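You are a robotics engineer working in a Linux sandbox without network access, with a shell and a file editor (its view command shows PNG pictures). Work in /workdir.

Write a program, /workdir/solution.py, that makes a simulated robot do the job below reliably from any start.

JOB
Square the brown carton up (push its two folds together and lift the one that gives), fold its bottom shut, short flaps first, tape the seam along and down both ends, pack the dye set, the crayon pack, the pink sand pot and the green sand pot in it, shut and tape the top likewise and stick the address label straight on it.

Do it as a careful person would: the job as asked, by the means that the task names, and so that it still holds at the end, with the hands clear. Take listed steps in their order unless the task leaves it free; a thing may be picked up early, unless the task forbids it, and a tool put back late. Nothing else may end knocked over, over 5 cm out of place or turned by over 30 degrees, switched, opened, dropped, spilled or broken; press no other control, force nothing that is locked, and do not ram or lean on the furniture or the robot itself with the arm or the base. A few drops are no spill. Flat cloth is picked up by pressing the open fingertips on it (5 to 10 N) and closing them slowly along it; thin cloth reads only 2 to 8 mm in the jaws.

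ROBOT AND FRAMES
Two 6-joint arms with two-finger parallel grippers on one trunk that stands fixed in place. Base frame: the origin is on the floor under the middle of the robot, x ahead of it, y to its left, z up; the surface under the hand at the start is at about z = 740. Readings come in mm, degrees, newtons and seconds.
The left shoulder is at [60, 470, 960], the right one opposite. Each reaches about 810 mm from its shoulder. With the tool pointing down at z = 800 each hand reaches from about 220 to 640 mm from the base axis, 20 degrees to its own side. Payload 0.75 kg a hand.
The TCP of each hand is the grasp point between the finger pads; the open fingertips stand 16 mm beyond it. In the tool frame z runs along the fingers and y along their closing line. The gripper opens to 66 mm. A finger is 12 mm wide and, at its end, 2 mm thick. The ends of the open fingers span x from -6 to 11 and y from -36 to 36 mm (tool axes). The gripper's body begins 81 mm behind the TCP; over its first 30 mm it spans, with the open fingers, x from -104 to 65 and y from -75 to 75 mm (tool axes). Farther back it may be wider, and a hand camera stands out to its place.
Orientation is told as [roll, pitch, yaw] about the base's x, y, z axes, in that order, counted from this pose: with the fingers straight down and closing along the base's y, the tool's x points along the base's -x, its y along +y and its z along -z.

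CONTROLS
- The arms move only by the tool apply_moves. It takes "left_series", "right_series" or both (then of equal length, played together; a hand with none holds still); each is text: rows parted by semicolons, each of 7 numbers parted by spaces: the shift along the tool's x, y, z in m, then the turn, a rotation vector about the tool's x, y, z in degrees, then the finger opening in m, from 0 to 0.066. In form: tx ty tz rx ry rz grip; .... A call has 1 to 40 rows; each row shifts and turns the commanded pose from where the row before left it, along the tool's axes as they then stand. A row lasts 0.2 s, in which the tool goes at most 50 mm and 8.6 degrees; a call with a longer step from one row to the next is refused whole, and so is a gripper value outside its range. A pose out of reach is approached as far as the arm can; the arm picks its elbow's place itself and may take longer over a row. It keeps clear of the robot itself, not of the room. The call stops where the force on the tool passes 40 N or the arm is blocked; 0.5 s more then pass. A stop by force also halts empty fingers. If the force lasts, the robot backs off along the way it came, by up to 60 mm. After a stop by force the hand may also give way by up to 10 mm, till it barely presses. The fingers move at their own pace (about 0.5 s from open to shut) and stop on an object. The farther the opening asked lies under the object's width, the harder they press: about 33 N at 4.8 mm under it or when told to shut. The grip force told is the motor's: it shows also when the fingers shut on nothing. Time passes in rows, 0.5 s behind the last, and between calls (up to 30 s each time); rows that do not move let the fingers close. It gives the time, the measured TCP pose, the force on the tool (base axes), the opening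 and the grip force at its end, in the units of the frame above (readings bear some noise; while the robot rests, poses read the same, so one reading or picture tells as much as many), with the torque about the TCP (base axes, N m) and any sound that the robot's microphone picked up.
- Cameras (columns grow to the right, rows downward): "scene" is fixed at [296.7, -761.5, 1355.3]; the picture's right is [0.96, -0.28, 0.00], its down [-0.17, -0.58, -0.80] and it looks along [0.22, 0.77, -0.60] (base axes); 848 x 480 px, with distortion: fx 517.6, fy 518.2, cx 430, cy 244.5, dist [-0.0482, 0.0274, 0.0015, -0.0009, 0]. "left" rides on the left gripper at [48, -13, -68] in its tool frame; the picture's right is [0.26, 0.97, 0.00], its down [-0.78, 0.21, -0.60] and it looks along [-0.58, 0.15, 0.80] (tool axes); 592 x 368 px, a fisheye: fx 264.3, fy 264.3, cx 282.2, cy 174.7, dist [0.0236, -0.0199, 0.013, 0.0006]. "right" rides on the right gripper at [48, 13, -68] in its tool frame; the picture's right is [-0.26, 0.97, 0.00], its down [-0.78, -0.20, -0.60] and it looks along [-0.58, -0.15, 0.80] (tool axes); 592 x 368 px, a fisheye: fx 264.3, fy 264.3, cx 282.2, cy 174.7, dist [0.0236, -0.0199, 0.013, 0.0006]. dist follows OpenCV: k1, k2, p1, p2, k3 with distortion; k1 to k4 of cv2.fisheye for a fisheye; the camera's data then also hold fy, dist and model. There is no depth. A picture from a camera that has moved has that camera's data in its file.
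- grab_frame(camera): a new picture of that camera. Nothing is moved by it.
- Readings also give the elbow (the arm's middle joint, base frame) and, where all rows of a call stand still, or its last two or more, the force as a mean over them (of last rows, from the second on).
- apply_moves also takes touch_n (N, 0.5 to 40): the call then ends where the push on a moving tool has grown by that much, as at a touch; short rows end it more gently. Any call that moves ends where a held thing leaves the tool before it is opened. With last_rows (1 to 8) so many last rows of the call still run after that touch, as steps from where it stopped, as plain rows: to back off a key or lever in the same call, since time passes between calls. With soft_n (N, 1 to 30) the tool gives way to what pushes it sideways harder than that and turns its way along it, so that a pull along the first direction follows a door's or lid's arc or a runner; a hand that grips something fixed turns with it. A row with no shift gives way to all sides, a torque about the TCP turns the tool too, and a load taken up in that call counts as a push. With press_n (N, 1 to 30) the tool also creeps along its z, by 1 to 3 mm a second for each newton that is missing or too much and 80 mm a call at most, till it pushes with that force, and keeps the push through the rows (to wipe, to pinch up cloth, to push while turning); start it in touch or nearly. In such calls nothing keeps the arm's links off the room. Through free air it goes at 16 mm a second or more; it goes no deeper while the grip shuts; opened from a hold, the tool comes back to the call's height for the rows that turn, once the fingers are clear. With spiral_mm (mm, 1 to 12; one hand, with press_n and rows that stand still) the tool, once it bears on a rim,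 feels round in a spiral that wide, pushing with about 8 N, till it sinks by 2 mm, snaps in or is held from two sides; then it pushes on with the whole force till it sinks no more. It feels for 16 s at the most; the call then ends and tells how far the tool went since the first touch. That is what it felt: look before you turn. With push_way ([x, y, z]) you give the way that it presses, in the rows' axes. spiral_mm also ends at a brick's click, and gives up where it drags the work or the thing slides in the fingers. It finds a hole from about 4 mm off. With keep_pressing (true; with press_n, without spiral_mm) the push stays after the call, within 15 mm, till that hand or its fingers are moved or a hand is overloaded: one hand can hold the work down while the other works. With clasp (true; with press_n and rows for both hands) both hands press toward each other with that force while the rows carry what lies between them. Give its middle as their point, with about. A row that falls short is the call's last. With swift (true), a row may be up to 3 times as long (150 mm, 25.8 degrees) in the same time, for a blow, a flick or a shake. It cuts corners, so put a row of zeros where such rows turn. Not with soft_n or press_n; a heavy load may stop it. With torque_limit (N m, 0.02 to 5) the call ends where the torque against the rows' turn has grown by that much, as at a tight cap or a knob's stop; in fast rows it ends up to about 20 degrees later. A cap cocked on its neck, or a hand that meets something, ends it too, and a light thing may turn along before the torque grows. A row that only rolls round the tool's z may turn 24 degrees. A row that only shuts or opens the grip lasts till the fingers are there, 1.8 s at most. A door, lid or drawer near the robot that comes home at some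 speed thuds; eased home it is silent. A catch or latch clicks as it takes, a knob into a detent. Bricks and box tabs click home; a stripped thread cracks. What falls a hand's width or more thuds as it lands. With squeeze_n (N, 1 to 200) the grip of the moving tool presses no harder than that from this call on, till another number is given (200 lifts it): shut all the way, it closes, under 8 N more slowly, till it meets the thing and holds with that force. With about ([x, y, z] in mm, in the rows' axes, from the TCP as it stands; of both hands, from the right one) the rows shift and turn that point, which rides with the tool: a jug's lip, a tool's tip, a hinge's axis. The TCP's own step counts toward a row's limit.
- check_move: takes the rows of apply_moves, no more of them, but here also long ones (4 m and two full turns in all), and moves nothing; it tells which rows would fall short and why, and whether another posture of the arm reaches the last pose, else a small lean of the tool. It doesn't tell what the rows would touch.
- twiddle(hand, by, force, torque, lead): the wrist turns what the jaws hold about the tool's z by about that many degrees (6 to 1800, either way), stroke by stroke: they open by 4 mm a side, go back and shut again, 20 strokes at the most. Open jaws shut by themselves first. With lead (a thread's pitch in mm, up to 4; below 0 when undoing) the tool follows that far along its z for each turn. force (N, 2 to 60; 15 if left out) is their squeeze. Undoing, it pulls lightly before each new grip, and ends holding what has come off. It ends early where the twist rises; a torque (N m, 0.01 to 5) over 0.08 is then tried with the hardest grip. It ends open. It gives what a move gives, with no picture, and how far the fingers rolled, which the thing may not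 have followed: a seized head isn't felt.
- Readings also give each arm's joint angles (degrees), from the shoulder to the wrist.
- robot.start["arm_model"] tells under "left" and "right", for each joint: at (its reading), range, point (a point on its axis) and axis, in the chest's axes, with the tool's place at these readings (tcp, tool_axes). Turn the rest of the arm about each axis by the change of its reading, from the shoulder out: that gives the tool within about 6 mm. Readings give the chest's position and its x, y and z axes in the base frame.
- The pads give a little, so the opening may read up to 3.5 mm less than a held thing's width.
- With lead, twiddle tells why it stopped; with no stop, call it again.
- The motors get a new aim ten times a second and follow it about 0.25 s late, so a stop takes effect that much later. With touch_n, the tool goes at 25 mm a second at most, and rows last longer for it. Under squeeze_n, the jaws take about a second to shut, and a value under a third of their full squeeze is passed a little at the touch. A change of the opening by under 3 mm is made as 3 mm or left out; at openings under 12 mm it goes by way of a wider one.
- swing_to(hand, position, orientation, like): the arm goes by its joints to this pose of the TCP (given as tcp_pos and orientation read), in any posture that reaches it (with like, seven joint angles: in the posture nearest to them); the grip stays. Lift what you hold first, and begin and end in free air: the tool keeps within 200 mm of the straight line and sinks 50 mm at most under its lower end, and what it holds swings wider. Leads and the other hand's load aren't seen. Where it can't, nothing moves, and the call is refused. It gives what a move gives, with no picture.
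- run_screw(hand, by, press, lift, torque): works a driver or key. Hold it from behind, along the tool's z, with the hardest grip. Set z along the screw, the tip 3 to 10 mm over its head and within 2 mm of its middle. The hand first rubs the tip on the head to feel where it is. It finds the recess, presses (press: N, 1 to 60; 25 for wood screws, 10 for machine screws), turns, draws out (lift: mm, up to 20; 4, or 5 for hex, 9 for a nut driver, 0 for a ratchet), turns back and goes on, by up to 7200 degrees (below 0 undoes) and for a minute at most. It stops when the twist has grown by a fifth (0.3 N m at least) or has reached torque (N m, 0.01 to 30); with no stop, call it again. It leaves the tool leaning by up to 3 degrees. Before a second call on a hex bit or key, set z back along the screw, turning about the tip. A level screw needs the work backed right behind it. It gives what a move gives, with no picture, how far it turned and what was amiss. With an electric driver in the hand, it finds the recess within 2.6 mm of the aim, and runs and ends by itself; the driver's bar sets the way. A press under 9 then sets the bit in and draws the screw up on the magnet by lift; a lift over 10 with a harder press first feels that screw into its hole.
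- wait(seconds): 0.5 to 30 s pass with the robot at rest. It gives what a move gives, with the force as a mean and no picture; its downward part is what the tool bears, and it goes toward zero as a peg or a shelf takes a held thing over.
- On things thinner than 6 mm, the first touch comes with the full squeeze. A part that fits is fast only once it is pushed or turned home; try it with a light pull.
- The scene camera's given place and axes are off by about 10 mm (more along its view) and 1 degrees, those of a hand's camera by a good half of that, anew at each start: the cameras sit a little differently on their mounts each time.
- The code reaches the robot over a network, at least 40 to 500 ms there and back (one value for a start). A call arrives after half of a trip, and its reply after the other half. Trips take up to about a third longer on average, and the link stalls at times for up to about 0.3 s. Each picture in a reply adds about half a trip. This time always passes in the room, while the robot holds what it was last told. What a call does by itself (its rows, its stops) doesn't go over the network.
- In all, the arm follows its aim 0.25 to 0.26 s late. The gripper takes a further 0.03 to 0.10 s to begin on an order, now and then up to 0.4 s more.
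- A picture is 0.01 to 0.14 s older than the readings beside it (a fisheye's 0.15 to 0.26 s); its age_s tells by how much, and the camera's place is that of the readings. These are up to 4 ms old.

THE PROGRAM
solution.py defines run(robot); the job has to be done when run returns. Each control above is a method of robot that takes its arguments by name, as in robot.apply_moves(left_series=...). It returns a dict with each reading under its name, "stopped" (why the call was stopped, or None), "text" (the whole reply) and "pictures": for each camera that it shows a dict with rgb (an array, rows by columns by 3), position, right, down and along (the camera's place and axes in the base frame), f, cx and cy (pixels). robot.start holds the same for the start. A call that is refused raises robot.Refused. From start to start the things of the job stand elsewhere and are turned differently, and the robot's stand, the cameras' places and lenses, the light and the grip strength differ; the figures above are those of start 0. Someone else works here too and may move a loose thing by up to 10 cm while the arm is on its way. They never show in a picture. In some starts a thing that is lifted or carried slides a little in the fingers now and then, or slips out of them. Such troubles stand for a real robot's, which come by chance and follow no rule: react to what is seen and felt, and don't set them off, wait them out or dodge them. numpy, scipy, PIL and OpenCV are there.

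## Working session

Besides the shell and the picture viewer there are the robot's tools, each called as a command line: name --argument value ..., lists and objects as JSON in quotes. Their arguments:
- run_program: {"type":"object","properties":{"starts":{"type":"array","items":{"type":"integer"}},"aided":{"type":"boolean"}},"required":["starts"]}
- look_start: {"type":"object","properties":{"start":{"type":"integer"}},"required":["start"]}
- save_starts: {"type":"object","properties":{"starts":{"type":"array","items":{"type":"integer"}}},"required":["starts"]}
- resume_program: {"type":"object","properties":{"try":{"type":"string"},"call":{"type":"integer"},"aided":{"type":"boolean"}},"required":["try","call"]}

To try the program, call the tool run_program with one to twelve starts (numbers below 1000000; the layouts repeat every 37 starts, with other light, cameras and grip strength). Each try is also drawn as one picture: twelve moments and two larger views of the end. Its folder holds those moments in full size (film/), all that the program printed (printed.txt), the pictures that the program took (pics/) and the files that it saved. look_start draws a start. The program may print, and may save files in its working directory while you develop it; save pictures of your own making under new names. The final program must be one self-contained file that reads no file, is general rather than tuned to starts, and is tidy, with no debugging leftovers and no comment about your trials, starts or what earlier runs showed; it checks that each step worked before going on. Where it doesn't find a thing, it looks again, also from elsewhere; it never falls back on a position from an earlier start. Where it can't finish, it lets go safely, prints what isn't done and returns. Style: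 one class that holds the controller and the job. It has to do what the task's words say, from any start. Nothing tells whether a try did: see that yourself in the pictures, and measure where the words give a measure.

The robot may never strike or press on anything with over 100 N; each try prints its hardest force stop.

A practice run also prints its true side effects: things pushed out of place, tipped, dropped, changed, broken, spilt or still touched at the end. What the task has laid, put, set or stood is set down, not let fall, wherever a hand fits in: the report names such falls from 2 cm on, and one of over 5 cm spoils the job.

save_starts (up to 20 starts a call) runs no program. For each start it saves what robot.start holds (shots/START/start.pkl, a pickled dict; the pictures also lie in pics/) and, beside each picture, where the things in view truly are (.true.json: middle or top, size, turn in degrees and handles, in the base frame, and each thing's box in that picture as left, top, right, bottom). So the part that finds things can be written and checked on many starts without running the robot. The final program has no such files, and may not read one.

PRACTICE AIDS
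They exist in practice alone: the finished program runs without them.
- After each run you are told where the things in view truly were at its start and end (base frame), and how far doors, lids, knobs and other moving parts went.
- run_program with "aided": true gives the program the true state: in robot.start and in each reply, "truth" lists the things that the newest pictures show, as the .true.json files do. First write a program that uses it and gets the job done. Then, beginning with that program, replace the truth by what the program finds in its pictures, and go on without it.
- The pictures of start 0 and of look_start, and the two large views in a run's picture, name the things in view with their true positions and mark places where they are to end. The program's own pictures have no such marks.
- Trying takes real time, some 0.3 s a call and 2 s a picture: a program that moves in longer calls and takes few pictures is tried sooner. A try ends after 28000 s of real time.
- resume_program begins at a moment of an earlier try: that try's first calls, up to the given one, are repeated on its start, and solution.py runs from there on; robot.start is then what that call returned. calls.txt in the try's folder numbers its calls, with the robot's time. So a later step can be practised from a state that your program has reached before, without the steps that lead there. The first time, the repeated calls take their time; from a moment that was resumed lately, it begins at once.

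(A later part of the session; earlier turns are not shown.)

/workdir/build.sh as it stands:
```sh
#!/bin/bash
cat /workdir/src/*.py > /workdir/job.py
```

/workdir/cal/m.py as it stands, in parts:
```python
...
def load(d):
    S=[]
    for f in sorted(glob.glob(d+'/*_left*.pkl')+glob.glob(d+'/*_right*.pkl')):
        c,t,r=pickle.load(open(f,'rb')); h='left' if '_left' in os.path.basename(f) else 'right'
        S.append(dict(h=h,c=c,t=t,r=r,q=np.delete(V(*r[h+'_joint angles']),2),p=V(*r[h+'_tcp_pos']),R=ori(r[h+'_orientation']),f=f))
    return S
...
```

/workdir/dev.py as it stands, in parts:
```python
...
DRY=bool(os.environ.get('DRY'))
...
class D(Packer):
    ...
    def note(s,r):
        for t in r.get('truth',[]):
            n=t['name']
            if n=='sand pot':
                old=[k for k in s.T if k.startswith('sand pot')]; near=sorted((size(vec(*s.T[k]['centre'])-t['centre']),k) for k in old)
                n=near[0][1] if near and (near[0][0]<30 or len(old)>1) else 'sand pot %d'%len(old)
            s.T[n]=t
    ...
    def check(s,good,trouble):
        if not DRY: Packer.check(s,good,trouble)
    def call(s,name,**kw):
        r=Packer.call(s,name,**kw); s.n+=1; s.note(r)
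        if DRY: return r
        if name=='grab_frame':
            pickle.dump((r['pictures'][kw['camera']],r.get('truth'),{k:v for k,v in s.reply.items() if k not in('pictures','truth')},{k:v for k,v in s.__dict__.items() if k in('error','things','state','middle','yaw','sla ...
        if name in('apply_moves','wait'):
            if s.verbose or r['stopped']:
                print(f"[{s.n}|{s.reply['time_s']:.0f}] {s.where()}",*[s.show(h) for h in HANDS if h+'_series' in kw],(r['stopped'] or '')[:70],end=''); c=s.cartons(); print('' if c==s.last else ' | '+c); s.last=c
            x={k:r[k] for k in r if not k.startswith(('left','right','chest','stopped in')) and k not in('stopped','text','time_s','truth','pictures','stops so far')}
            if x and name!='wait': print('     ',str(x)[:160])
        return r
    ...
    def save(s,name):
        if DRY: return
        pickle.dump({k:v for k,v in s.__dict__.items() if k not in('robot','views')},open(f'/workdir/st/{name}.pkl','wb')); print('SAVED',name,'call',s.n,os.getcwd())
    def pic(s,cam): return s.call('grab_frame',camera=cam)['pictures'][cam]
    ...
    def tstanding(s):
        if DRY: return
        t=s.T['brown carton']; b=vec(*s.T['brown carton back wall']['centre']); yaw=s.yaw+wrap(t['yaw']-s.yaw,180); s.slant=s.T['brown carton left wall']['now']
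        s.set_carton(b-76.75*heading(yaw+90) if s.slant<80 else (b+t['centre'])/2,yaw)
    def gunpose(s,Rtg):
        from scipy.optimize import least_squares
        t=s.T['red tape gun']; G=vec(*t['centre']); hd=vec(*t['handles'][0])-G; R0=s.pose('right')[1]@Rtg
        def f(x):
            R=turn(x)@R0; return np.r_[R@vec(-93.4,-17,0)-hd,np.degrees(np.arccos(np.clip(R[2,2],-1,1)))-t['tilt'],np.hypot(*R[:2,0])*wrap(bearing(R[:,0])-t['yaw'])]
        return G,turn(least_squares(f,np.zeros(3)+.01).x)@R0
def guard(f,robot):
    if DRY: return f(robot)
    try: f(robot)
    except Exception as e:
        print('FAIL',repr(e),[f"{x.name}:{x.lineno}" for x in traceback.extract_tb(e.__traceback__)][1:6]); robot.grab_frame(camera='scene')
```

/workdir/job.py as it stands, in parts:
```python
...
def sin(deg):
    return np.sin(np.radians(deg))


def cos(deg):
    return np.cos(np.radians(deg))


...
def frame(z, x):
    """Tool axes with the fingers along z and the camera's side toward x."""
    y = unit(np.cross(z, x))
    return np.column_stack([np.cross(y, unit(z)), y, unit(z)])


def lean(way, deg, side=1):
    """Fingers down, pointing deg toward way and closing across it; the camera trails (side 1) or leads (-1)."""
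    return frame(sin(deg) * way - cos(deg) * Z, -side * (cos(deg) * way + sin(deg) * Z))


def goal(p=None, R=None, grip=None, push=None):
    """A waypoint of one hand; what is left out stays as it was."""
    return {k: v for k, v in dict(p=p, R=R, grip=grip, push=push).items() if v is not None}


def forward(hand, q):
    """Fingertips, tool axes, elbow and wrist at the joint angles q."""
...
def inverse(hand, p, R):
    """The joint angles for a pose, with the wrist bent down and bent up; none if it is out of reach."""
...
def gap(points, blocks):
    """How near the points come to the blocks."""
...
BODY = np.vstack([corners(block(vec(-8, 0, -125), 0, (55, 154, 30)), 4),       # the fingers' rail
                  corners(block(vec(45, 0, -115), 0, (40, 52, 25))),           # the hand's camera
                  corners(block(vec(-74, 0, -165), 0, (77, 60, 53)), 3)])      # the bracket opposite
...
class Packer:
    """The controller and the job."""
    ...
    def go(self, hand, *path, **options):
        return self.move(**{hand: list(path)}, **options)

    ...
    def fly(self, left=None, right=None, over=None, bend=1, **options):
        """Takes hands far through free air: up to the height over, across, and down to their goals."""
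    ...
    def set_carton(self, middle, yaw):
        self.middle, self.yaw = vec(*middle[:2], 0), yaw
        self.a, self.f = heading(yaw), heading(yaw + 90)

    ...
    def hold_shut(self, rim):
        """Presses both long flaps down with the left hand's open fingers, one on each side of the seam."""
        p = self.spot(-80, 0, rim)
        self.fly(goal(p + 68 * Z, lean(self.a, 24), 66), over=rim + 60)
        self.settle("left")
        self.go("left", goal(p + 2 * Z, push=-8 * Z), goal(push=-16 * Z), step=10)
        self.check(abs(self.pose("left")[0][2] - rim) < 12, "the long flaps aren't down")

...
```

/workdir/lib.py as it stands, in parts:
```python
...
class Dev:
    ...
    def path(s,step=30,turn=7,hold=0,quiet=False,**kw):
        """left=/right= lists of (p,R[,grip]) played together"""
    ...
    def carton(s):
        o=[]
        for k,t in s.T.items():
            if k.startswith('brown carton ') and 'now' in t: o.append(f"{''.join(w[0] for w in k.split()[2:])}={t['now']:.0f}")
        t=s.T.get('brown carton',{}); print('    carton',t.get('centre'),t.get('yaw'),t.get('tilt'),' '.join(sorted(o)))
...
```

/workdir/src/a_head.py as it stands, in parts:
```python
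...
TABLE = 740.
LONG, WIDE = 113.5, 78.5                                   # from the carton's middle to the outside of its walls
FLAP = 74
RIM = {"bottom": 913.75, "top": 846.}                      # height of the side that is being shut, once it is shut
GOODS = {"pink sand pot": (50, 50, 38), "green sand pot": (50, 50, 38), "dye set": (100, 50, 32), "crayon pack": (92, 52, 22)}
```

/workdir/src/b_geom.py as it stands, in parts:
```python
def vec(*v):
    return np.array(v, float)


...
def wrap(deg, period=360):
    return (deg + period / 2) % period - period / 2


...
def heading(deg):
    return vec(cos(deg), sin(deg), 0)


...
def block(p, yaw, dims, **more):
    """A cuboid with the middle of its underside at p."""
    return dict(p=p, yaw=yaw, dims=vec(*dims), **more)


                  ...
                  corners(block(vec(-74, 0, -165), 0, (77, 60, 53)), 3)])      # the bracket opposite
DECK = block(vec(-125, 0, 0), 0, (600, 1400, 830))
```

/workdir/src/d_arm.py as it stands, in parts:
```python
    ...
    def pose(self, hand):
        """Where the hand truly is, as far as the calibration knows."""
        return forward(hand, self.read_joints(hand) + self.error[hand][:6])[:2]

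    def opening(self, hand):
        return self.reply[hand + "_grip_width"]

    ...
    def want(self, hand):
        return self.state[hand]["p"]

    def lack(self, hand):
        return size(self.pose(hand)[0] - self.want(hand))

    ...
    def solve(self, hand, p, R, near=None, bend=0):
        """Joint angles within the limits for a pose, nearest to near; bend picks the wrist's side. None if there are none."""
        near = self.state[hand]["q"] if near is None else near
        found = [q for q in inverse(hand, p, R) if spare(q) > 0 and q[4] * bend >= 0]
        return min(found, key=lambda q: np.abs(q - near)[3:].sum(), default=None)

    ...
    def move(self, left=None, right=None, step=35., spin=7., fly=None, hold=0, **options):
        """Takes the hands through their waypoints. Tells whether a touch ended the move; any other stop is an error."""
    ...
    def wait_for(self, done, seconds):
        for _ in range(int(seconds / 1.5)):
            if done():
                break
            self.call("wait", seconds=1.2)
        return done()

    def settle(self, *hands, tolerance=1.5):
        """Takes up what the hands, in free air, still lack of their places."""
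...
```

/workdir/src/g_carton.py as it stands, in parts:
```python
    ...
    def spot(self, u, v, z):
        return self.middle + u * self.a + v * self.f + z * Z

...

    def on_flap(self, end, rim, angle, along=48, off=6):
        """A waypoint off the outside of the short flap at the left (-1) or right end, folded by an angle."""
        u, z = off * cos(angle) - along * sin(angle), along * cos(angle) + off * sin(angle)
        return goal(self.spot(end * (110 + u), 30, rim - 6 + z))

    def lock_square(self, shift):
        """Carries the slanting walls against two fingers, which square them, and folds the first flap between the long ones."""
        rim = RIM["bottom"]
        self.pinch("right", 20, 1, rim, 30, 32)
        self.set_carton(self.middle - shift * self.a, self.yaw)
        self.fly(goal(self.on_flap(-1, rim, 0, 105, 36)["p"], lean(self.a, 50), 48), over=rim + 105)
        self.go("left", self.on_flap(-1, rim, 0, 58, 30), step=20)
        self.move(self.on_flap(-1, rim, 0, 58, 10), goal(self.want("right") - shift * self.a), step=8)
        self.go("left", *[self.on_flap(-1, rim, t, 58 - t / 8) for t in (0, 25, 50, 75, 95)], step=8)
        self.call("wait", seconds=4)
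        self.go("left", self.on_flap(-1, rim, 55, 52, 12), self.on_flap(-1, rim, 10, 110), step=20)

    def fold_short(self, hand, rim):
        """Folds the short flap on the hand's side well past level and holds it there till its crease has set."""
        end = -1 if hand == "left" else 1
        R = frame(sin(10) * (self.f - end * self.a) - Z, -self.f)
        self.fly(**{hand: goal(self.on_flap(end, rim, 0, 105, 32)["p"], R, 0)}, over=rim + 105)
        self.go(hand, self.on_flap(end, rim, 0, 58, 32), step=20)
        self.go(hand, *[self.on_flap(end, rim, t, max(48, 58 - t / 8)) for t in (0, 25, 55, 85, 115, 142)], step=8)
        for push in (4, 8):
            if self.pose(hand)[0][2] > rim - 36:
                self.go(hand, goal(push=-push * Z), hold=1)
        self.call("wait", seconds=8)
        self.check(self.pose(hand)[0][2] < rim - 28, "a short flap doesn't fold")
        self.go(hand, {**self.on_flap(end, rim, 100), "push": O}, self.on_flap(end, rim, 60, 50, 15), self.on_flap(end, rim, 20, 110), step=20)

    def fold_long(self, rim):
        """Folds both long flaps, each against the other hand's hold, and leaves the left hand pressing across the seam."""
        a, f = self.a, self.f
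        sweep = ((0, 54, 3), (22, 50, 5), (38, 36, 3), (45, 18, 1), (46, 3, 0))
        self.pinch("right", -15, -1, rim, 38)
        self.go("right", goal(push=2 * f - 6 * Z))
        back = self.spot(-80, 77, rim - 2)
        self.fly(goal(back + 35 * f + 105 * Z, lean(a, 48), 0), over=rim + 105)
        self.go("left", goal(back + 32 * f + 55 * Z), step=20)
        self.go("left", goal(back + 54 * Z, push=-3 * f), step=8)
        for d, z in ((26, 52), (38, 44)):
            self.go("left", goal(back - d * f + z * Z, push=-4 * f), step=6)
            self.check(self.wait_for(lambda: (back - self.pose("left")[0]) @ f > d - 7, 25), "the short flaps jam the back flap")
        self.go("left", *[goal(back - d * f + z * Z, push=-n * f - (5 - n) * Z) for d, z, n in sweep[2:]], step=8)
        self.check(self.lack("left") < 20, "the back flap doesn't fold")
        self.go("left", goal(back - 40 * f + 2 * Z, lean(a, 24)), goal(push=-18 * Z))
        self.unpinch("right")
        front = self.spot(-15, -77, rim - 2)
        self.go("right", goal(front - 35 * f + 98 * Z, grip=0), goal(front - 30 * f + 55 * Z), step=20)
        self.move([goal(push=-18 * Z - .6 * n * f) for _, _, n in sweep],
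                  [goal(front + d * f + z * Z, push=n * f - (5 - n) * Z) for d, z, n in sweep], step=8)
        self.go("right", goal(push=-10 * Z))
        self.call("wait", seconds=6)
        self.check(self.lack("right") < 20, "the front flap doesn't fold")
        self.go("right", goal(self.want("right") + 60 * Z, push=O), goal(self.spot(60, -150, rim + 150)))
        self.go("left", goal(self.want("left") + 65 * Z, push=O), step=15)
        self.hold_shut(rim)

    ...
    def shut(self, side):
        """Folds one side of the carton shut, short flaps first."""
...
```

```bash
cd /workdir; python3 - <<'E'
p='src/g_carton.py'; s=open(p).read()
a=s.index("    def on_flap("); b=s.index("    def lock_square(")
s=s[:a]+'''    def on_flap(self, end, rim, angle, along=44, off=5, push=0):
        """A waypoint off the outside of the short flap at the left (-1) or right end, folded by an angle."""
        outside = cos(angle) * end * self.a + sin(angle) * Z
        p = self.spot(end * (110 - along * sin(angle)), 30, rim - 7 + along * cos(angle))
        return goal(p + off * outside, push=-push * outside)

'''+s[b:]
a=s.index("        R = frame(sin(10) * (self.f"); b=s.index("    def fold_long(")
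s=s[:a]+'''        R = lean(self.f, 10)
        self.fly(**{hand: goal(self.on_flap(end, rim, 0, 105, 36)["p"], R, 0)}, over=rim + 105)
        self.go(hand, self.on_flap(end, rim, 0, 58, 36), step=20)
        self.go(hand, *[self.on_flap(end, rim, t, max(44, 58 - t / 7), push=t / 30) for t in (0, 25, 55, 85, 115, 140, 158)], step=8)
        self.call("wait", seconds=9)
        self.check(self.lack(hand) < 12, "a short flap doesn't fold")
        self.go(hand, self.on_flap(end, rim, 130), self.on_flap(end, rim, 100), self.on_flap(end, rim, 60, 50, 15),
                self.on_flap(end, rim, 20, 110), step=20)

'''+s[b:]
old=s[s.index('        self.go("left", goal(back + 54 * Z, push=-3 * f)'):s.index('        self.check(self.lack("left") < 20')]
s=s.replace(old,'''        self.go("left", *[goal(back - d * f + z * Z, push=-n * f - (5 - n) * Z) for d, z, n in sweep], step=8)
        self.wait_for(lambda: self.lack("left") < 20, 9)
''')
open(p,'w').write(s)
E
cat > solution.py <<'E'
import sys; sys.path.insert(0,'/workdir')
from dev import *
def job(robot):
    s=D(robot,'locked')
    s.shut("bottom"); s.pic('scene'); s.save('shut')
def run(robot): guard(job,robot)
E
python3 dry.py locked
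```

```text
   pinch:450 6 HANDS NEAR 10 [ 49  10  91  36  61 -69]
   pinch:451 3 HANDS NEAR 10 [ 49  13  99  40  52 -77]
   pinch:452 1 HANDS NEAR 10 [ 49  13  99  40  52 -77]
   fold_long:494 2 HANDS NEAR 10 [ 49  13  99  40  52 -77]
   fold_long:496 1 HANDS NEAR 10 [ 57  34  45 -10  98  70]
   fold_long:505 15 HANDS NEAR 0 HANDS NEAR 10 [ 48  21  90  14  49 -35] [ 46  23  93  43  51 -83]
   fold_long:507 1 HANDS NEAR 0 [ 46  23  93  43  51 -83]
   fold_long:510 7 HANDS NEAR 0 [ 45 -11 107  35  67 -69]dry ok, time 114.19999999999999
```

resume_program --try "066_start9" --call 36 --aided true

```text
start 9: the program ran to its end; ended at 208 s after 47 calls; force stops 0; side effects: party carton back bottom is still touched; party carton front bottom is still touched; picture: runs/070_start9/film.png
truly, at the start (base frame, mm): brown carton middle [437.0, -64.0, 742.0], turned -93.0 degrees; dye set middle [321.0, 134.0, 756.0], turned 102.0 degrees; brown carton inside top [395.0, -62.0, 818.0], turned -93.0 degrees; crayon pack middle [460.0, 193.0, 751.0], turned 107.0 degrees; sand pot middle [335.0, 304.0, 759.0], turned -78.0 degrees; sand pot middle [422.0, 339.0, 759.0], turned -13.0 degrees; address label middle [611.0, 151.0, 815.0], turned -103.0 degrees; brown carton left bottom flap middle [356.0, -25.0, 748.0], turned to 0.0 degrees (shut 90.0, open 0.0); brown carton front bottom flap middle [351.0, -60.0, 742.0], turned to 0.0 degrees (shut 90.0, open 0.0); brown carton left wall middle [439.0, -29.0, 748.0], turned to 2.0 degrees (shut 90.0, open 0.0); brown carton back bottom flap middle [343.0, -209.0, 751.0], turned to 0.0 degrees (shut 90.0, open 0.0); brown carton left top flap middle [521.0, -33.0, 748.0], turned to 0.0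 degrees (shut 90.0, open 0.0); brown carton back wall middle [429.0, -214.0, 751.0], turned to 178.0 degrees (shut 90.0, open 0.0); brown carton front top flap middle [523.0, -69.0, 742.0], turned to 0.0 degrees (shut 90.0, open 0.0); brown carton right bottom flap middle [345.0, -245.0, 744.0], turned to -0.0 degrees (shut 90.0, open 0.0); brown carton right wall middle [427.0, -249.0, 744.0], turned to 2.0 degrees (shut 90.0, open 0.0)
truly, at the end (base frame, mm): brown carton middle [294.0, -52.0, 864.0], turned -67.0 degrees; brown carton inside top [364.0, -22.0, 906.0], turned -67.0 degrees; sand pot middle [335.0, 304.0, 759.0], turned -78.0 degrees; sand pot middle [422.0, 339.0, 759.0], turned -13.0 degrees; address label middle [611.0, 151.0, 815.0], turned -103.0 degrees; brown carton left bottom flap middle [335.0, 43.0, 905.0], turned to 95.1 degrees (shut 90.0, open 0.0); brown carton left wall middle [322.0, 78.0, 864.0], turned to 87.4 degrees (shut 90.0, open 0.0); brown carton front bottom flap middle [329.0, -37.0, 912.0], turned to 90.4 degrees (shut 90.0, open 0.0); brown carton back bottom flap middle [402.0, -13.0, 912.0], turned to 90.5 degrees (shut 90.0, open 0.0); brown carton back wall middle [437.0, 2.0, 864.0], turned to 92.6 degrees (shut 90.0, open 0.0); brown carton left top flap middle [322.0, 78.0, 781.0], turned to -0.1 degrees (shut 90.0, open 0.0); brown carton right bottom flap middle [396.0, -92.0, 905.0], turned to 95.1 degrees (shut 90.0, open 0.0); brown carton back top flap middle [436.0, 2.0, 778.0], turned to 1.8 degrees (shut 90.0, open 0.0); brown carton front top flap middle [294.0, -51.0, 778.0], turned to 1.1 degrees (shut 90.0, open 0.0); brown carton right wall middle [409.0, -128.0, 864.0], turned to 87.4 degrees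 (shut 90.0, open 0.0); brown carton right top flap middle [409.0, -127.0, 782.0], turned to 1.0 degrees (shut 90.0, open 0.0)
truly, parts that move: brown carton left bottom flap turns from 90 (shut) to 0 (open) degrees: 0 at the start, 0 to 157.4 on the way, 95.1 at the end; brown carton front bottom flap turns from 90 (shut) to 0 (open) degrees: 0 at the start, -2.2 to 90.4 on the way, 90.4 at the end; brown carton left wall turns from 90 (shut) to 0 (open) degrees: 2 at the start, 2 to 87.4 on the way, 87.4 at the end; brown carton back bottom flap turns from 90 (shut) to 0 (open) degrees: 0 at the start, -0.6 to 90.5 on the way, 90.5 at the end; brown carton left top flap turns from 90 (shut) to 0 (open) degrees: 0 at the start, -0.1 to 0 on the way, -0.1 at the end; brown carton back wall turns from 90 (shut) to 0 (open) degrees: 178 at the start, 92.6 to 178 on the way, 92.6 at the end; brown carton front top flap turns from 90 (shut) to 0 (open) degrees: 0 at the start, 0 to 2.9 on the way, 1.1 at the end; brown carton right bottom flap turns from 90 (shut) to 0 (open) degrees: -0 at the start, -0 to 155.4 on the way, 95.1 at the end
```

```bash
cd /workdir; bash lg | grep -v "pinch:"
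```

```text
[40|98] fold_short:481 r 452,-32,1018 e 0,1,-1 g39 F12 
[41|102] fold_short:481 r 434,-165,1013 e -0,-0,1 g0 F10  | 363,-32,864 y-74 t90 lbf54 lw85
[42|103] fold_short:482 r 435,-163,964 e 0,1,-1 g0 F2 
[43|109] fold_short:483 r 423,-115,869 e 3,-6,1 g0 F10  | 363,-32,864 y-74 t90 lbf47 lw86 rbf155
[44|118] fold_short:484  | 363,-34,864 y-73 t90 lbf47 lw86 rbf155
[45|121] fold_short:486 r 416,-97,1013 e -0,1,1 g0 F4  | 363,-34,864 y-74 t90 lbf47 lw86 rbf142
[52|133] fold_short:481 l 424,57,1021 e 1,1,2 g39 F4 
[53|137] fold_short:481 l 358,117,1009 e -0,-1,-2 g0 F2 
[54|138] fold_short:482 l 358,117,965 e -1,-1,-0 g0 F3 
[55|144] fold_short:483 l 373,64,869 e -1,1,1 g0 F12  | 360,-32,864 y-75 t90 lbf157 lw87 rbf95
[56|154] fold_short:484  | 360,-31,864 y-75 t90 lbf157 lw87 rbf95
[57|157] fold_short:486 l 376,51,1010 e -1,0,-2 g0 F10  | 360,-31,864 y-75 t90 lbf98 lw87 rbf95
[64|167] fold_long:494 r 290,-35,957 e 0,2,-1 g2 F12  | 363,-30,864 y-75 t90 lbf98 lw87 rbf95
[65|168] fold_long:496 l 376,51,1017 e -1,-1,-1 g0 F10 
[66|173] fold_long:496 l 455,75,1018 e 0,-0,1 g0 F4 
[67|174] fold_long:497 l 450,73,966 e -2,-1,-1 g0 F3 
[68|178] fold_long:498 l 377,52,920 e 0,-2,5 g0 F12  | 360,-30,864 y-74 t90 bbf90 lbf96 lw87 rbf95
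[69|181] fold_long:501 l 379,51,916 e -3,-5,2 g0 F17  | 361,-30,864 y-74 t90 bbf90 lbf96 lw87 rbf95
[72|186] fold_long:504 r 261,-44,966 e 1,0,-1 g0 F3 
[73|189] fold_long:505 l 382,52,916 e -0,-4,3 g0 F20 r 335,-24,918 e 2,0,3 g0 F14  | 372,-30,864 y-68 t90 bbf90 fbf90 lbf95 lw87 rbf95
[74|190] fold_long:507 r 335,-24,918 e 2,0,3 g0 F18 
[75|197] fold_long:508 
[76|200] fold_long:510 r 238,-126,1065 e 0,1,1 g0 F5  | 372,-30,864 y-68 t90 bbf90 fbf53 lbf95 lw87 rbf95
[77|201] fold_long:511 l 381,54,981 e -1,-2,2 g0 F3  | 365,-25,864 y-67 t90 bbf53 fbf53 lbf95 lw87 rbf95
[78|202] hold_shut:517 l 381,54,981 e -1,-2,2 g0 F4 
[79|204] hold_shut:517 l 346,45,982 e -1,-1,-0 g66 F10 
[80|205] hold_shut:518 l 348,46,981 e 1,-0,-0 g66 F6 
[81|208] hold_shut:519 l 348,48,916 e 1,2,1 g64 F24  | 366,-25,864 y-67 t90 bbf90 fbf90 lbf95 lw87 rbf95
SAVED shut call 82 /workdir/runs/070_start9
```

```bash
cd /workdir; tail -3 runs/070_start9/calls.txt; cat gun1.py; cat runs/058_start9/solution.py | head -40; grep -v "^SAVED" runs/058_start9/log.txt | cut -c1-170 | head -70
```

```text
81 204.9 s apply_moves
82 207.5 s apply_moves
83 207.8 s grab_frame
import sys; sys.path.insert(0,'/workdir')
from dev import *
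def gunR(a,al):
    u=cos(al)*a-sin(al)*Z; w=np.cross(a,Z); return np.column_stack([u,np.cross(w,u),w])
class G(D):
    def pick(s):
        s.go('right',goal(vec(420,-500,945),lean(heading(10),28),50),fly=1,hold=1); s.pic('right')
        t=s.T['red tape gun']; u=heading(t['yaw']); P=vec(*t['centre'])-42*u-17*np.cross(Z,u); P[2]=746; R=lean(u,28); s.home=P,R; s.Rtg=lean(X,33).T
        s.go('right',goal(P+70*Z,R)); s.settle('right'); s.go('right',goal(P),step=15); s.go('right',goal(grip=0)); s.fix()
        s.go('right',goal(P+150*Z,push=4*Z),step=15); s.fix(); s.go('right',goal(P+270*Z),hold=1); s.fix()
    def fix(s):
        if DRY: s.Rtg=lean(X,33).T; s.lever['right']=s.Rtg@vec(184,-30,20); return
        G,R=s.gunpose(s.Rtg); p,T=s.pose('right'); s.Rtg=T.T@R; s.lever['right']=T.T@(G+R@vec(141,-50,0)-p); N=lean(X,33)
        print('   fix RO',N@s.lever['right'],'rot',turn_of(N@s.Rtg))
    def at(s,x,z,al,push=O,y=0):
        M,a,f=s.bx; R=gunR(a,al)@s.Rtg.T; return goal(M+x*a+y*f+(913.75+z)*Z-R@s.lever['right'],R,push=push+3*Z)
    def rep(s):
        M,a,f=s.bx; G,R=s.gunpose(s.Rtg); r=G+R@vec(141,-50,0); p,T=s.pose('right'); M1,a1,f1=s.tbox(); d=r-M1-913.75*Z; w=s.want('right')+s.state['right']['R']@s.lever['right']-M-913.75*Z
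        print(f"[{s.n}] want",vec(w@a,w@f,w[2]).round(),'true',vec(d@a1,d@f1,d[2]),'al %.0f'%np.degrees(np.arctan2(-R[2,0],R[:,0]@a)),'RO',lean(X,33)@T.T@(r-p),'e',vec(*[(p-s.want('right'))@k for k in(a,f,Z)]),'g',s.opening('right'))
    def g(s,*p,**k): s.go('right',*p,**k); s.rep()
    def dab(s,way):
        s.heard=''
        for i in range(12):
            s.g(s.at(*way(i)),step=5)
            if 'rip' in s.heard: return i
        if not DRY: s.pic('scene'); raise RuntimeError('no rip')
        return 5
import sys; sys.path.insert(0,'/workdir')
from dev import *
def gunR(a,al):
    u=cos(al)*a-sin(al)*Z; w=np.cross(a,Z); return np.column_stack([u,np.cross(w,u),w])
class G(D):
    def pick(s):
        s.go('right',goal(vec(420,-500,945),lean(heading(10),28),50),fly=1,hold=1); s.pic('right')
        t=s.T['red tape gun']; u=heading(t['yaw']); P=vec(*t['centre'])-42*u-17*np.cross(Z,u); P[2]=746; R=lean(u,28); s.home=P,R; s.Rtg=lean(X,33).T
        s.go('right',goal(P+70*Z,R)); s.settle('right'); s.go('right',goal(P),step=15); s.go('right',goal(grip=0)); s.fix()
        s.go('right',goal(P+150*Z,push=4*Z),step=15); s.fix(); s.go('right',goal(P+270*Z),hold=1); s.fix()
    def fix(s):
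        if DRY: s.Rtg=lean(X,33).T; s.lever['right']=s.Rtg@vec(184,-30,20); return
        G,R=s.gunpose(s.Rtg); p,T=s.pose('right'); s.Rtg=T.T@R; s.lever['right']=T.T@(G+R@vec(141,-50,0)-p); N=lean(X,33)
        print('   fix RO',N@s.lever['right'],'rot',turn_of(N@s.Rtg))
    def at(s,x,z,al,push=O,y=0):
        M,a,f=s.bx; R=gunR(a,al)@s.Rtg.T; return goal(M+x*a+y*f+(913.75+z)*Z-R@s.lever['right'],R,push=push+3*Z)
    def rep(s):
        M,a,f=s.bx; G,R=s.gunpose(s.Rtg); r=G+R@vec(141,-50,0); p,T=s.pose('right'); M1,a1,f1=s.tbox(); d=r-M1-913.75*Z; w=s.want('right')+s.state['right']['R']@s.lever['right']-M-913.75*Z
        print(f"[{s.n}] want",vec(w@a,w@f,w[2]).round(),'true',vec(d@a1,d@f1,d[2]),'al %.0f'%np.degrees(np.arctan2(-R[2,0],R[:,0]@a)),'RO',lean(X,33)@T.T@(r-p),'e',vec(*[(p-s.want('right'))@k for k in(a,f,Z)]),'g',s.opening('right'))
    def g(s,*p,**k): s.go('right',*p,**k); s.rep()
    def dab(s,way):
        s.heard=''
        for i in range(12):
            s.g(s.at(*way(i)),step=5)
            if 'rip' in s.heard: return i
        if not DRY: s.pic('scene'); raise RuntimeError('no rip')
        return 5
def run(robot):
    s=G(robot); s.old('closed45'); s.verbose=0; s.bx=M,a,f=s.tbox(); top=M+913.75*Z; at=s.at; g=s.g
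    s.pick(); s.go('right',at(175,50,125),fly=1,spin=6); g(at(160,-25,158),step=20,spin=5); s.settle('right'); s.fix(); s.pic('right'); s.pic('left'); s.save('hover')
    g(at(138,-32,158),step=8); s.settle('right')
    i=s.dab(lambda i:(128-3*i,-32,158)); g(at(150,-25,155),step=8); s.fix(); s.pic('right')
    g(at(150,35,130),at(101,32,118),step=12,spin=5); s.fix(); g(at(101,22,118),step=5); s.settle('right'); s.save('top0')
    i=s.dab(lambda i:(101,13-2*i,118)); z=13-2*i-1.5
    for x in (80,60,30,0): g(at(x,z,118),step=6,spin=4)
    s.carton(); s.save('half'); s.pic('right'); s.pic('left')
    g(at(0,30,118),step=6)
    s.go('left',goal(s.want('left')+30*Z,push=O)); s.carton(); s.pic('left')
   fix RO [180.5 -32.5  42.5] rot [ 0.1 -5.7 -1.2]
   fix RO [183.4 -27.7  16.9] rot [-1.4  1.9  0.1]
   fix RO [184.  -27.   13.2] rot [0.7 2.3 0.1]
[142] want [160.  -0. -25.] true [150.2   0.7 -18.8] al 159 RO [194.1 -34.7  20. ] e [ 3.9  3.  -2.7] g 21.6
   fix RO [193.9 -34.7  19.1] rot [-2.4  1.9  0.4]
[147] want [138.   0. -32.] true [135.4  -0.1 -31.6] al 159 RO [194.2 -34.1  19.3] e [-1.9  0.4 -2.5] g 21.6
[149] want [128.   0. -32.] true [127.6  -0.4 -28.6] al 159 RO [194.  -34.9  21.2] e [ 0.6  0.2 -0.1] g 21.6
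[150] want [125.   0. -32.] true [126.2   0.1 -27.9] al 159 RO [194.2 -36.1  20.2] e [ 2.7 -0.6  0.3] g 21.6
[151] want [122.   0. -32.] true [127.1   1.4 -29.7] al 159 RO [194.  -34.1  19.5] e [ 5.9 -1.7  0.2] g 21.6
[152] want [119.   0. -32.] true [126.6   0.6 -31.1] al 158 RO [194.8 -32.4  20.6] e [ 8.4 -2.4  1.4] g 21.6
      {'heard': 'rip'}
[153] want [116.   0. -32.] true [126.6   2.8 -30.4] al 158 RO [194.4 -33.3  18.8] e [11.5 -3.7  1.8] g 21.6
[154] want [150.  -0. -25.] true [149.9  -1.2 -23.9] al 155 RO [194.4 -32.6  19.4] e [ 0.1 -1.3  0.8] g 21.6
   fix RO [194.4 -32.6  19.4] rot [-1.8  2.   1. ]
[156] want [101.   0.  32.] true [100.   -3.   34.8] al 118 RO [191.8 -34.8  20.5] e [ 0.3 -0.7 -1.4] g 21.6
   fix RO [191.8 -34.8  20.5] rot [-2.8  1.9  1. ]
[157] want [101.   0.  22.] true [100.5  -1.8  22.4] al 118 RO [193.3 -33.1  20.6] e [-0.5 -1.2  1.8] g 21.6
[160] want [101.  -0.  13.] true [100.9  -1.   13.4] al 118 RO [193.3 -32.7  22.8] e [-0.   0.6  1.8] g 21.6
[161] want [101.   0.  11.] true [99.   3.  13.7] al 119 RO [192.1 -34.2  18.8] e [-0.3  0.7  1.7] g 21.6
[162] want [101.  -0.   9.] true [97.7 -1.4 13.4] al 119 RO [192.9 -33.8  24.2] e [-0.3  0.8  3.2] g 21.6
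[163] want [101.   0.   7.] true [96.8  3.6 12.6] al 119 RO [192.6 -33.4  18.7] e [-1.1  0.4  3.9] g 21.6
[164] want [101.   0.   5.] true [94.6  2.6 13.1] al 120 RO [192.9 -35.2  21.8] e [-0.5  1.5  4.9] g 21.6
[165] want [101.   0.   3.] true [94.3  2.6 12.6] al 120 RO [192.6 -34.   22. ] e [-1.   1.3  5.9] g 21.6
[166] want [101.   0.   1.] true [92.1  2.9 12.1] al 121 RO [192.6 -36.2  22.5] e [-0.7  1.8  5.9] g 21.6
      {'heard': 'rip'}
[167] want [101.  -0.  -1.] true [89.7  6.3 11. ] al 121 RO [192.7 -37.   19. ] e [-1.4  1.2  5.9] g 21.6
      {'heard': 'rip'}
[168] want [80. -0. -3.] true [68.8  5.4 13.1] al 122 RO [190.9 -40.6  20.4] e [0.6 1.1 6.3] g 21.6
      {'heard': 'rip'}
[169] want [60.  0. -3.] true [50.3  1.7 12.2] al 122 RO [191.1 -39.1  24.2] e [1.2 0.8 6.1] g 21.6
      {'heard': 'rip'}
[170] want [30. -0. -2.] true [20.6  4.5 11.6] al 122 RO [192.1 -39.6  22.9] e [2.  1.8 6.7] g 21.6
      {'heard': 'rip'}
[171] want [-0. -0. -3.] true [-8.8  3.6 12.2] al 122 RO [190.9 -39.2  21.1] e [1.3 0.9 6.5] g 21.6
    carton  [271.0, -161.0, 864.0] -53.0 90 bbf=90 btf=1 bw=93 fbf=90 ftf=1 lbf=90 ltf=-1 lw=87 rbf=90 rtf=1 rw=87
[174] want [-0. -0. 30.] true [-4.6 -0.7 30.9] al 120 RO [192.4 -38.3  21.7] e [ 0.7  0.6 -1.8] g 21.6
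    carton  [267.0, -159.0, 864.0] -53.0 90 bbf=90 btf=1 bw=93 fbf=90 ftf=1 lbf=90 ltf=-1 lw=87 rbf=90 rtf=1 rw=87
```

```bash
cd /workdir; cat > src/h_tape.py <<'E'

    # ------------------------------------------------------------------ the tape

    def take_gun(self):
        """Takes the tape gun by its handle so that the butt rests against the hand."""
        gun = self.find("tape gun")
        along = heading(gun["yaw"])
        p = gun["p"] - 42 * along - 17 * np.cross(Z, along) + 6 * Z
        self.fly(right=goal(p + 70 * Z, lean(along, 28), 50), over=900)
        self.settle("right")
        self.go("right", goal(p), step=15)
        self.go("right", goal(grip=0), hold=1)
        self.check(17 < self.opening("right") < 27, "the tape gun isn't in the fingers")
        self.lever["right"] = GUN_AXES @ ROLLER
        self.go("right", goal(p + 150 * Z, push=3 * Z), step=15)

    def put_gun(self):
        """Lays the tape gun where it lay at first."""
        along = heading(self.gun_home["yaw"])
        p = self.gun_home["p"] - 52 * along - 17 * np.cross(Z, along) + 6 * Z
        self.fly(right=goal(p + 200 * Z, lean(along, 33)), step=25, spin=5)
        self.go("right", goal(p + 40 * Z, lean(along, 31)), step=20)
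        self.go("right", goal(p + Z, lean(along, 29), push=O), step=6)
        self.go("right", goal(grip=50), hold=1)
        self.lever["right"] = O
        self.go("right", goal(p + 110 * Z))

    def gun_at(self, u, z, pitch, push=O):
        """A waypoint with the roller's axis over the seam's line and the gun pitched down from a."""
        along, side = cos(pitch) * self.a - sin(pitch) * Z, np.cross(self.a, Z)
        R = np.column_stack([along, np.cross(side, along), side]) @ GUN_AXES.T
        return goal(self.spot(u, 0, z) - R @ self.lever["right"], R, push=push + 2 * Z)

    def dab(self, u, z, pitch, way):
        """Presses the roller on harder and harder till the tape is heard to take. Gives how far in it was aimed."""
        self.heard = ""
        for depth in range(0, 17, 2):
            self.go("right", self.gun_at(u + depth * way @ self.a, z + depth * way[2], pitch, min(depth, 4) * way), step=4)
            if "rip" in self.heard:
                break
        self.check("rip" in self.heard, "the tape doesn't take")
        return depth

    def tape_half(self, rim):
        """Tapes the right end wall and the seam from there past its middle, while the left hand holds the carton."""
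        at = self.gun_at
        self.fly(right=at(185, rim + 50, 125), step=25, spin=5)
        self.go("right", at(160, rim - 25, 158), at(138, rim - 30, 158), step=15, spin=5)
        self.settle("right")
        self.dab(128, rim - 30, 158, -self.a)
        self.go("right", at(150, rim - 25, 155), at(150, rim + 35, 130), at(103, rim + 34, 120), step=12, spin=5)
        self.go("right", at(103, rim + 22, 120), step=5)
        self.settle("right")
        height = rim + 14 - self.dab(103, rim + 14, 120, -Z)
        for u in (70, 35, 0, -30):
            self.heard = ""
            self.go("right", at(u, height, 120, -4.5 * Z), step=6)
            self.check("rip" in self.heard, "the tape doesn't run")
        self.heard = ""
        self.go("right", at(-30, rim + 30, 120), at(-30, rim + 55, 145), at(20, rim + 120, 125), step=10, spin=5)
        self.check("snap" in self.heard, "the tape isn't cut")

    def spin_carton(self, rim, by):
        """Turns the carton where it stands, in strokes between the open fingers of both hands."""
        end = self.yaw - by
        while self.yaw > end + .5:
            quarters = np.floor((-40 - self.yaw) / 90 + .01)
            first = self.yaw + 90 * quarters
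            last = max(first - (self.yaw - end), -135)
            half = WIDE if quarters % 2 else LONG

            def both(yaw, off, z, push=0):
                ways = heading(yaw), -heading(yaw)
                return [goal(self.middle - (half + off) * w + z * Z, lean(w, 22), 66, push * w) for w in ways]

            self.fly(*both(first, 22, rim + 25), over=rim + 25)
            path = [both(first, 16, rim - 22), both(first, 7, rim - 22, 3)]
            path += [both(yaw, 7, rim - 22, 3) for yaw in np.linspace(first, last, 7)[1:]]
            path += [both(last, 20, rim - 22), both(last, 22, rim + 25)]
            self.move(*map(list, zip(*path)), step=12, spin=4)
            self.set_carton(self.middle, self.yaw + last - first)
        self.set_carton(self.middle, wrap(self.yaw + 90, 180) - 90)

    def tape(self, side):
        """Tapes the seam and both ends in two overlapping strips."""
        rim = RIM[side]
        for half in (0, 1):
            if half:
                self.spin_carton(rim, self.yaw - self.station[1] + 180)
                self.find_carton(side)
                self.hold_shut(rim)
            self.take_gun()
            self.tape_half(rim)
            self.put_gun()
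            self.go("left", goal(self.want("left") + 60 * Z, push=O), step=15)
E
python3 - <<'E'
p='/workdir/src/a_head.py'; s=open(p).read()
s=s.replace('"top": 846.}','"top": 839.5}')
open(p,'w').write(s)
p='/workdir/src/b_geom.py'; s=open(p).read()
s=s.replace('DECK = block(','''GUN_AXES = lean(X, 33).T                                                       # of the held tape gun, in the tool's axes
ROLLER = vec(193, -34, 20)                                                     # from the fingertips, in the gun's axes
DECK = block(''')
open(p,'w').write(s)
p='/workdir/dev.py'; s=open(p).read()
s=s.replace("    def gunpose(","""    def find(s,name):
        t=s.T[{'tape gun':'red tape gun','pink sand pot':'sand pot 0','green sand pot':'sand pot 1','label':'address label'}.get(name,name)]
        b=block(vec(*t['centre'][:2],TABLE),t['yaw'],GOODS.get(name,(307,125,58)))
        if name=='tape gun' and not hasattr(s,'gun_home'): s.gun_home=b
        return b
    def find_carton(s,shape): s.tstanding()
    def roller(s):
        if DRY or 'red tape gun' not in s.T or not s.lever['right'].any(): return ''
        G,R=s.gunpose(GUN_AXES); r=G+R@vec(141,-50,0); p,T=s.pose('right'); t=s.T['brown carton']; a=heading(s.yaw+wrap(t['yaw']-s.yaw,180))
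        d=r-(vec(*t['centre'])+s.T['brown carton back wall']['centre'])/2-49.75*Z
        return ' roller %.0f,%.0f,%.0f RO %.0f,%.0f,%.0f'%(d@a,d@np.cross(Z,a),d[2],*GUN_AXES.T@T.T@(r-p))
    def gunpose(""")
s=s.replace("""(r['stopped'] or '')[:70],end='')""","""(r['stopped'] or '')[:70]+s.roller(),r.get('heard',''),end='')""").replace("'stops so far')}","'stops so far','heard')}")
open(p,'w').write(s)
E
cat > solution.py <<'E'
import sys; sys.path.insert(0,'/workdir')
from dev import *
def job(robot):
    s=D(robot,'shut'); s.station=vec(375,-30,0),-75; s.tstanding()
    if 'red tape gun' not in s.T:
        import json; s.note({'truth':[t for c in('scene','right') for t in json.load(open(f'/workdir/shots/9/pics/000_{c}.true.json'))['things'] if 'gun' in t['name']]})
    s.tape("bottom"); s.pic('scene'); s.save('taped')
def run(robot): guard(job,robot)
E
python3 dry.py shut
```

```text
FAIL the right hand can't reach [ 446. -247. 1098.] ['run:8', 'guard:94', 'job:7', 'tape:628']dry ok, time 40.799999999999955
```

```bash
cd /workdir; cat > /tmp/t.py <<'E'
import sys,os; os.environ['DRY']='1'; sys.path.insert(0,'/workdir')
from dev import *
s=Packer.__new__(Packer); s.lever={'right':GUN_AXES@ROLLER}
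for M,yaw in (((375,-30),-75),((375,-30),-66),((375,-30),-85),((445,-30),-92),((445,-30),-80)):
  s.set_carton(M,yaw)
  for rim in RIM.values():
    print(M,yaw,rim)
    for u,z,al in ((128,-30,158),(103,12,130),(103,12,122),(-30,12,130),(-30,12,122),(-30,12,100)):
        g=s.gun_at(u,rim+z,al); q=inverse('right',g['p'],g['R'])
        print('   ',u,al,[np.round(x).astype(int).tolist() for x in q],np.round(forward('right',q[0])[3]) if q else '', round(gap(g['p']+BODY@g['R'].T,[DECK])))
E
python3 /tmp/t.py | head -44
```

```text
(375, -30) -75 913.75
    128 158 [[-3, 15, 138, 122, 62, 95], [-3, 15, 138, -58, -62, -85]] [ 330. -486.  969.] 129
    103 130 [[18, -14, 129, 85, 18, 132], [18, -14, 129, -95, -18, -48]] [ 304. -389. 1142.] 221
    103 122 [[25, -16, 124, 39, 12, 174], [25, -16, 124, -141, -12, -6]] [ 296. -358. 1171.] 237
    -30 130 [[45, -7, 121, -85, 7, -47], [45, -7, 121, 95, -7, 133]] [ 270. -261. 1142.] 204
    -30 122 [[50, -6, 114, -55, 17, -82], [50, -6, 114, 125, -17, 98]] [ 262. -230. 1171.] 220
    -30 100 [[63, 5, 90, -50, 47, -104], [63, 5, 90, 130, -47, 76]] [ 234. -127. 1226.] 256
(375, -30) -75 839.5
    128 158 [[-3, 31, 137, 128, 70, 81], [-3, 31, 137, -52, -70, -99]] [ 330. -486.  894.] 110
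    103 130 [[18, -6, 136, 129, 23, 85], [18, -6, 136, -51, -23, -95]] [ 304. -389. 1068.] 158
    103 122 [[25, -9, 133, 130, 10, 82], [25, -9, 133, -50, -10, -98]] [ 296. -358. 1097.] 174
    -30 130 [[45, 1, 129, -156, 16, 25], [45, 1, 129, 24, -16, -155]] [ 270. -261. 1068.] 140
    -30 122 [[50, 0, 123, -107, 15, -28], [50, 0, 123, 73, -15, 152]] [ 262. -230. 1097.] 157
    -30 100 [[63, 8, 101, -62, 40, -88], [63, 8, 101, 118, -40, 92]] [ 234. -127. 1152.] 188
(375, -30) -66 913.75
    128 158 [[-3, 23, 122, 110, 62, 105], [-3, 23, 122, -70, -62, -75]] [ 402. -487.  969.] 181
    103 130 [[14, -4, 118, 82, 30, 129], [14, -4, 118, -98, -30, -51]] [ 361. -396. 1142.] 247
    103 122 [[20, -7, 116, 62, 23, 145], [20, -7, 116, -118, -23, -35]] [ 348. -366. 1171.] 262
    -30 130 [[38, -4, 117, 82, 8, 139], [38, -4, 117, -98, -8, -41]] [ 307. -274. 1142.] 217
    -30 122 [[44, -4, 112, -5, 10, -138], [44, -4, 112, 175, -10, 42]] [ 294. -245. 1171.] 231
    -30 100 [[59, 3, 93, -42, 38, -117], [59, 3, 93, 138, -38, 63]] [ 251. -148. 1226.] 262
(375, -30) -66 839.5
    128 158 [[-3, 35, 121, 115, 67, 93], [-3, 35, 121, -65, -67, -87]] [ 402. -487.  894.] 165
    103 130 [[14, 3, 126, 107, 31, 100], [14, 3, 126, -73, -31, -80]] [ 361. -396. 1068.] 193
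    103 122 [[20, -1, 124, 100, 21, 105], [20, -1, 124, -80, -21, -75]] [ 348. -366. 1097.] 204
    -30 130 [[38, 4, 125, 151, 16, 70], [38, 4, 125, -29, -16, -110]] [ 307. -274. 1068.] 156
    -30 122 [[44, 2, 120, -171, 5, 28], [44, 2, 120, 9, -5, -152]] [ 294. -245. 1097.] 171
    -30 100 [[59, 6, 103, -58, 29, -98], [59, 6, 103, 122, -29, 82]] [ 251. -148. 1152.] 194
(375, -30) -85 913.75
    128 158 [[0, 6, 154, 139, 63, 84], [0, 6, 154, -41, -63, -96]] [ 252. -471.  969.] 82
    103 130 [[28, -24, 137, -17, 2, -118], [28, -24, 137, 163, -2, 62]] [ 243. -372. 1142.] 197
    103 122 [[36, -23, 130, -44, 15, -94], [36, -23, 130, 136, -15, 86]] [ 240. -339. 1171.] 215
    -30 130 [[53, -9, 123, -84, 23, -40], [53, -9, 123, 96, -23, 140]] [ 232. -239. 1142.] 193
    -30 122 [[57, -6, 114, -67, 32, -63], [57, -6, 114, 113, -32, 117]] [ 229. -207. 1171.] 211
    -30 100 [[67, 8, 86, -54, 59, -95], [67, 8, 86, 126, -59, 85]] [ 219. -101. 1226.] 252
(375, -30) -85 839.5
    128 158 [[0, 29, 152, 144, 79, 71], [0, 29, 152, -36, -79, -109]] [ 252. -471.  894.] 50
    103 130 [[28, -15, 146, -178, 17, 43], [28, -15, 146, 2, -17, -137]] [ 243. -372. 1068.] 133
    103 122 [[36, -16, 140, -119, 12, -18], [36, -16, 140, 61, -12, 162]] [ 240. -339. 1097.] 150
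    -30 130 [[53, 0, 130, -118, 26, -3], [53, 0, 130, 62, -26, 177]] [ 232. -239. 1068.] 128
    -30 122 [[57, 0, 123, -92, 29, -34], [57, 0, 123, 88, -29, 146]] [ 229. -207. 1097.] 144
    -30 100 [[67, 11, 97, -62, 51, -81], [67, 11, 97, 118, -51, 99]] [ 219. -101. 1152.] 182
(445, -30) -92 913.75
    128 158 [[5, 8, 151, 152, 59, 81], [5, 8, 151, -28, -59, -99]] [ 269. -453.  969.] 102
```

```bash
cd /workdir; python3 - <<'E'
p='/workdir/src/h_tape.py'; s=open(p).read()
a=s.index("    def tape_half("); b=s.index("    def spin_carton(")
s=s[:a]+'''    def top_pitch(self, u, rim):
        """The gun's pitch on the top: clear of the left hand, but with the wrist well bent."""
        for pitch in range(104 if u > 50 else 116, 90, -2):
            q = self.solve("right", *map(self.gun_at(u, rim + 12, pitch).get, "pR"), bend=1)
            if q is not None and q[4] > 24 and -110 < q[3] < 0:
                break
        return pitch

    def tape_half(self, rim):
        """Tapes the right end wall and the seam from there past its middle, while the left hand holds the carton."""
        at, pitch = self.gun_at, self.top_pitch(103, rim)
        self.fly(right=at(200, rim + 50, 100), step=25, spin=5)
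        self.fly(right=at(180, rim - 10, 158), bend=-1, spin=5)
        self.move(goal(push=3 * self.a - 16 * Z), [at(160, rim - 28, 158), at(138, rim - 30, 158)], step=12)
        self.settle("right")
        self.dab(128, rim - 30, 158, -self.a)
        self.move(goal(push=-16 * Z), [at(150, rim - 25, 158), at(152, rim + 30, 150)], step=12)
        self.fly(right=at(130, rim + 42, pitch), spin=5)
        self.go("right", at(103, rim + 36, pitch), at(103, rim + 22, pitch), step=8)
        self.settle("right")
        height = rim + 14 - self.dab(103, rim + 14, pitch, -Z)
        for u in (72, 42, 12, -18):
            self.heard, pitch = "", self.top_pitch(u, rim)
            self.go("right", at(u, height, pitch, -4.5 * Z), step=6)
            self.check("rip" in self.heard, "the tape doesn't run")
        self.heard = ""
        self.go("right", at(-16, rim + 45, pitch), step=10)
        self.fly(right=at(-10, rim + 60, 148), bend=-1, spin=5)
        self.fly(right=at(120, rim + 110, 100), spin=5)
        self.check("snap" in self.heard, "the tape isn't cut")

'''+s[b:]
open(p,'w').write(s)
E
Q=1 python3 dry.py shut | grep -v dab | head -70
```

```text
   take_gun:544 1 [ 45 -11 107  35  67 -69]
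   take_gun:544 18 [-15   5 141  53  15 -75]
   take_gun:546 6 [ -15   20  141  121   14 -145]
   take_gun:547 1 [ -15   20  141  121   14 -145]
   take_gun:550 12 [-15  -9 135  24  30 -44]
   tape_half:590 43 [  28  -20  109  -10   33 -156]
   tape_half:591 28 [-14  12 135 -70 -64 -77]
   tape_half:592 5 [ 52  18  94  13  46 -30] [ -6  14 139 -60 -63 -85]
   tape_half:593 1 [ -6  14 139 -60 -63 -85]
   tape_half:593 1 [ -6  14 139 -60 -63 -85]
   tape_half:593 1 [ -6  14 139 -60 -63 -85]
   tape_half:595 11 [ 52  18  94  13  46 -30] [ -6  -4 135 -75 -50 -66]
   tape_half:596 19 [  38  -17  110  -23   32 -136]
   tape_half:597 6 [  43  -14  111  -33   31 -124]
   tape_half:598 1 [  43  -14  111  -33   31 -124]
   tape_half:598 1 [  43  -14  111  -33   31 -124]
   tape_half:598 1 [  43  -14  111  -33   31 -124]
   tape_half:602 6 [  48  -10  112  -44   30 -110]
   tape_half:602 3 [  47  -11  116  -45   22 -103]
   tape_half:602 5 [ 50  -8 114 -50  23 -94]
   tape_half:602 5 [ 53  -6 113 -55  24 -86]
   tape_half:605 5 [  53   -8  106  -41   30 -101]
   tape_half:606 7 [ 31 -11 132 -41 -19 -82]
   tape_half:607 13 [  44  -13   92  -25   49 -138]
   put_gun:556 40 [-18 -18 135  26  36 -46]
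   put_gun:557 11 [ -17   10  145  105   14 -129]
   put_gun:558 7 [ -17   19  144  127   16 -151]
   put_gun:559 1 [ -17   19  144  127   16 -151]
   put_gun:561 9 [-17  -4 141  38  21 -60]
   tape:642 4 [ 52  15  87  11  56 -27]
   spin_carton:623 3 [ 52  15  87  11  56 -27] [-17 -16 133  21  38 -40]
   spin_carton:623 16 [ 49   9 102  12  50 -32] [ 32  17  91  23  67 -81]
   spin_carton:627 30 left STRETCHED [ 37  57  20  23 105 -92] [ 62  -2 116  -9  45  22]
   spin_carton:623 1 [ 37  51  31  22 100 -95] [ 62  -2 116  -9  45  22]
   spin_carton:623 18 HANDS NEAR -10 HANDS NEAR 0 HANDS NEAR 10 [64 14 95 -9 50 24] [  35   39   54   22   91 -100]
   spin_carton:627 35 [ 41  54  26  22 101 -90] [ 60   4 108  -8  46  19]
   spin_carton:623 1 [ 41  51  31  22  99 -91] [ 60   4 108  -8  46  19]
   spin_carton:623 19 HANDS NEAR -10 HANDS NEAR 0 HANDS NEAR 10 [ 66   8 103 -10  48  27] [  32   41   50   21   93 -103]
   spin_carton:627 23 [ 49   9 102  12  50 -32] [ 32  17  91  23  67 -81]
   hold_shut:519 1 [ 49   7  98  11  56 -31]
   hold_shut:519 3 [ 52  15  86  11  57 -27]
   hold_shut:520 1 [ 52  15  86  11  57 -27]
   hold_shut:520 1 [ 52  15  86  11  57 -27]
   hold_shut:520 1 [ 52  15  86  11  57 -27]
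   hold_shut:521 9 [ 52  18  94  13  46 -30]
   take_gun:544 1 [ 32  17  91  23  67 -81]
   take_gun:544 18 [-15   5 141  53  15 -75]
   take_gun:546 6 [ -15   20  141  121   14 -145]
   take_gun:547 1 [ -15   20  141  121   14 -145]
   take_gun:550 12 [-15  -9 135  24  30 -44]
   tape_half:590 43 [  28  -20  109  -10   33 -156]
   tape_half:591 28 [-14  12 135 -70 -64 -77]
   tape_half:592 5 [ 52  18  94  13  46 -30] [ -6  14 139 -60 -63 -85]
   tape_half:593 1 [ -6  14 139 -60 -63 -85]
   tape_half:593 1 [ -6  14 139 -60 -63 -85]
   tape_half:593 1 [ -6  14 139 -60 -63 -85]
   tape_half:595 11 [ 52  18  94  13  46 -30] [ -6  -4 135 -75 -50 -66]
   tape_half:596 19 [  38  -17  110  -23   32 -136]
   tape_half:597 6 [  43  -14  111  -33   31 -124]
   tape_half:598 1 [  43  -14  111  -33   31 -124]
   tape_half:598 1 [  43  -14  111  -33   31 -124]
   tape_half:598 1 [  43  -14  111  -33   31 -124]
   tape_half:602 6 [  48  -10  112  -44   30 -110]
   tape_half:602 3 [  47  -11  116  -45   22 -103]
   tape_half:602 5 [ 50  -8 114 -50  23 -94]
   tape_half:602 5 [ 53  -6 113 -55  24 -86]
   tape_half:605 5 [  53   -8  106  -41   30 -101]
   tape_half:606 7 [ 31 -11 132 -41 -19 -82]
   tape_half:607 13 [  44  -13   92  -25   49 -138]
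   put_gun:556 40 [-18 -18 135  26  36 -46]DRY: aim out of reach left [464.9  74.9 968.7]
dry ok, time 243.79999999999978
```

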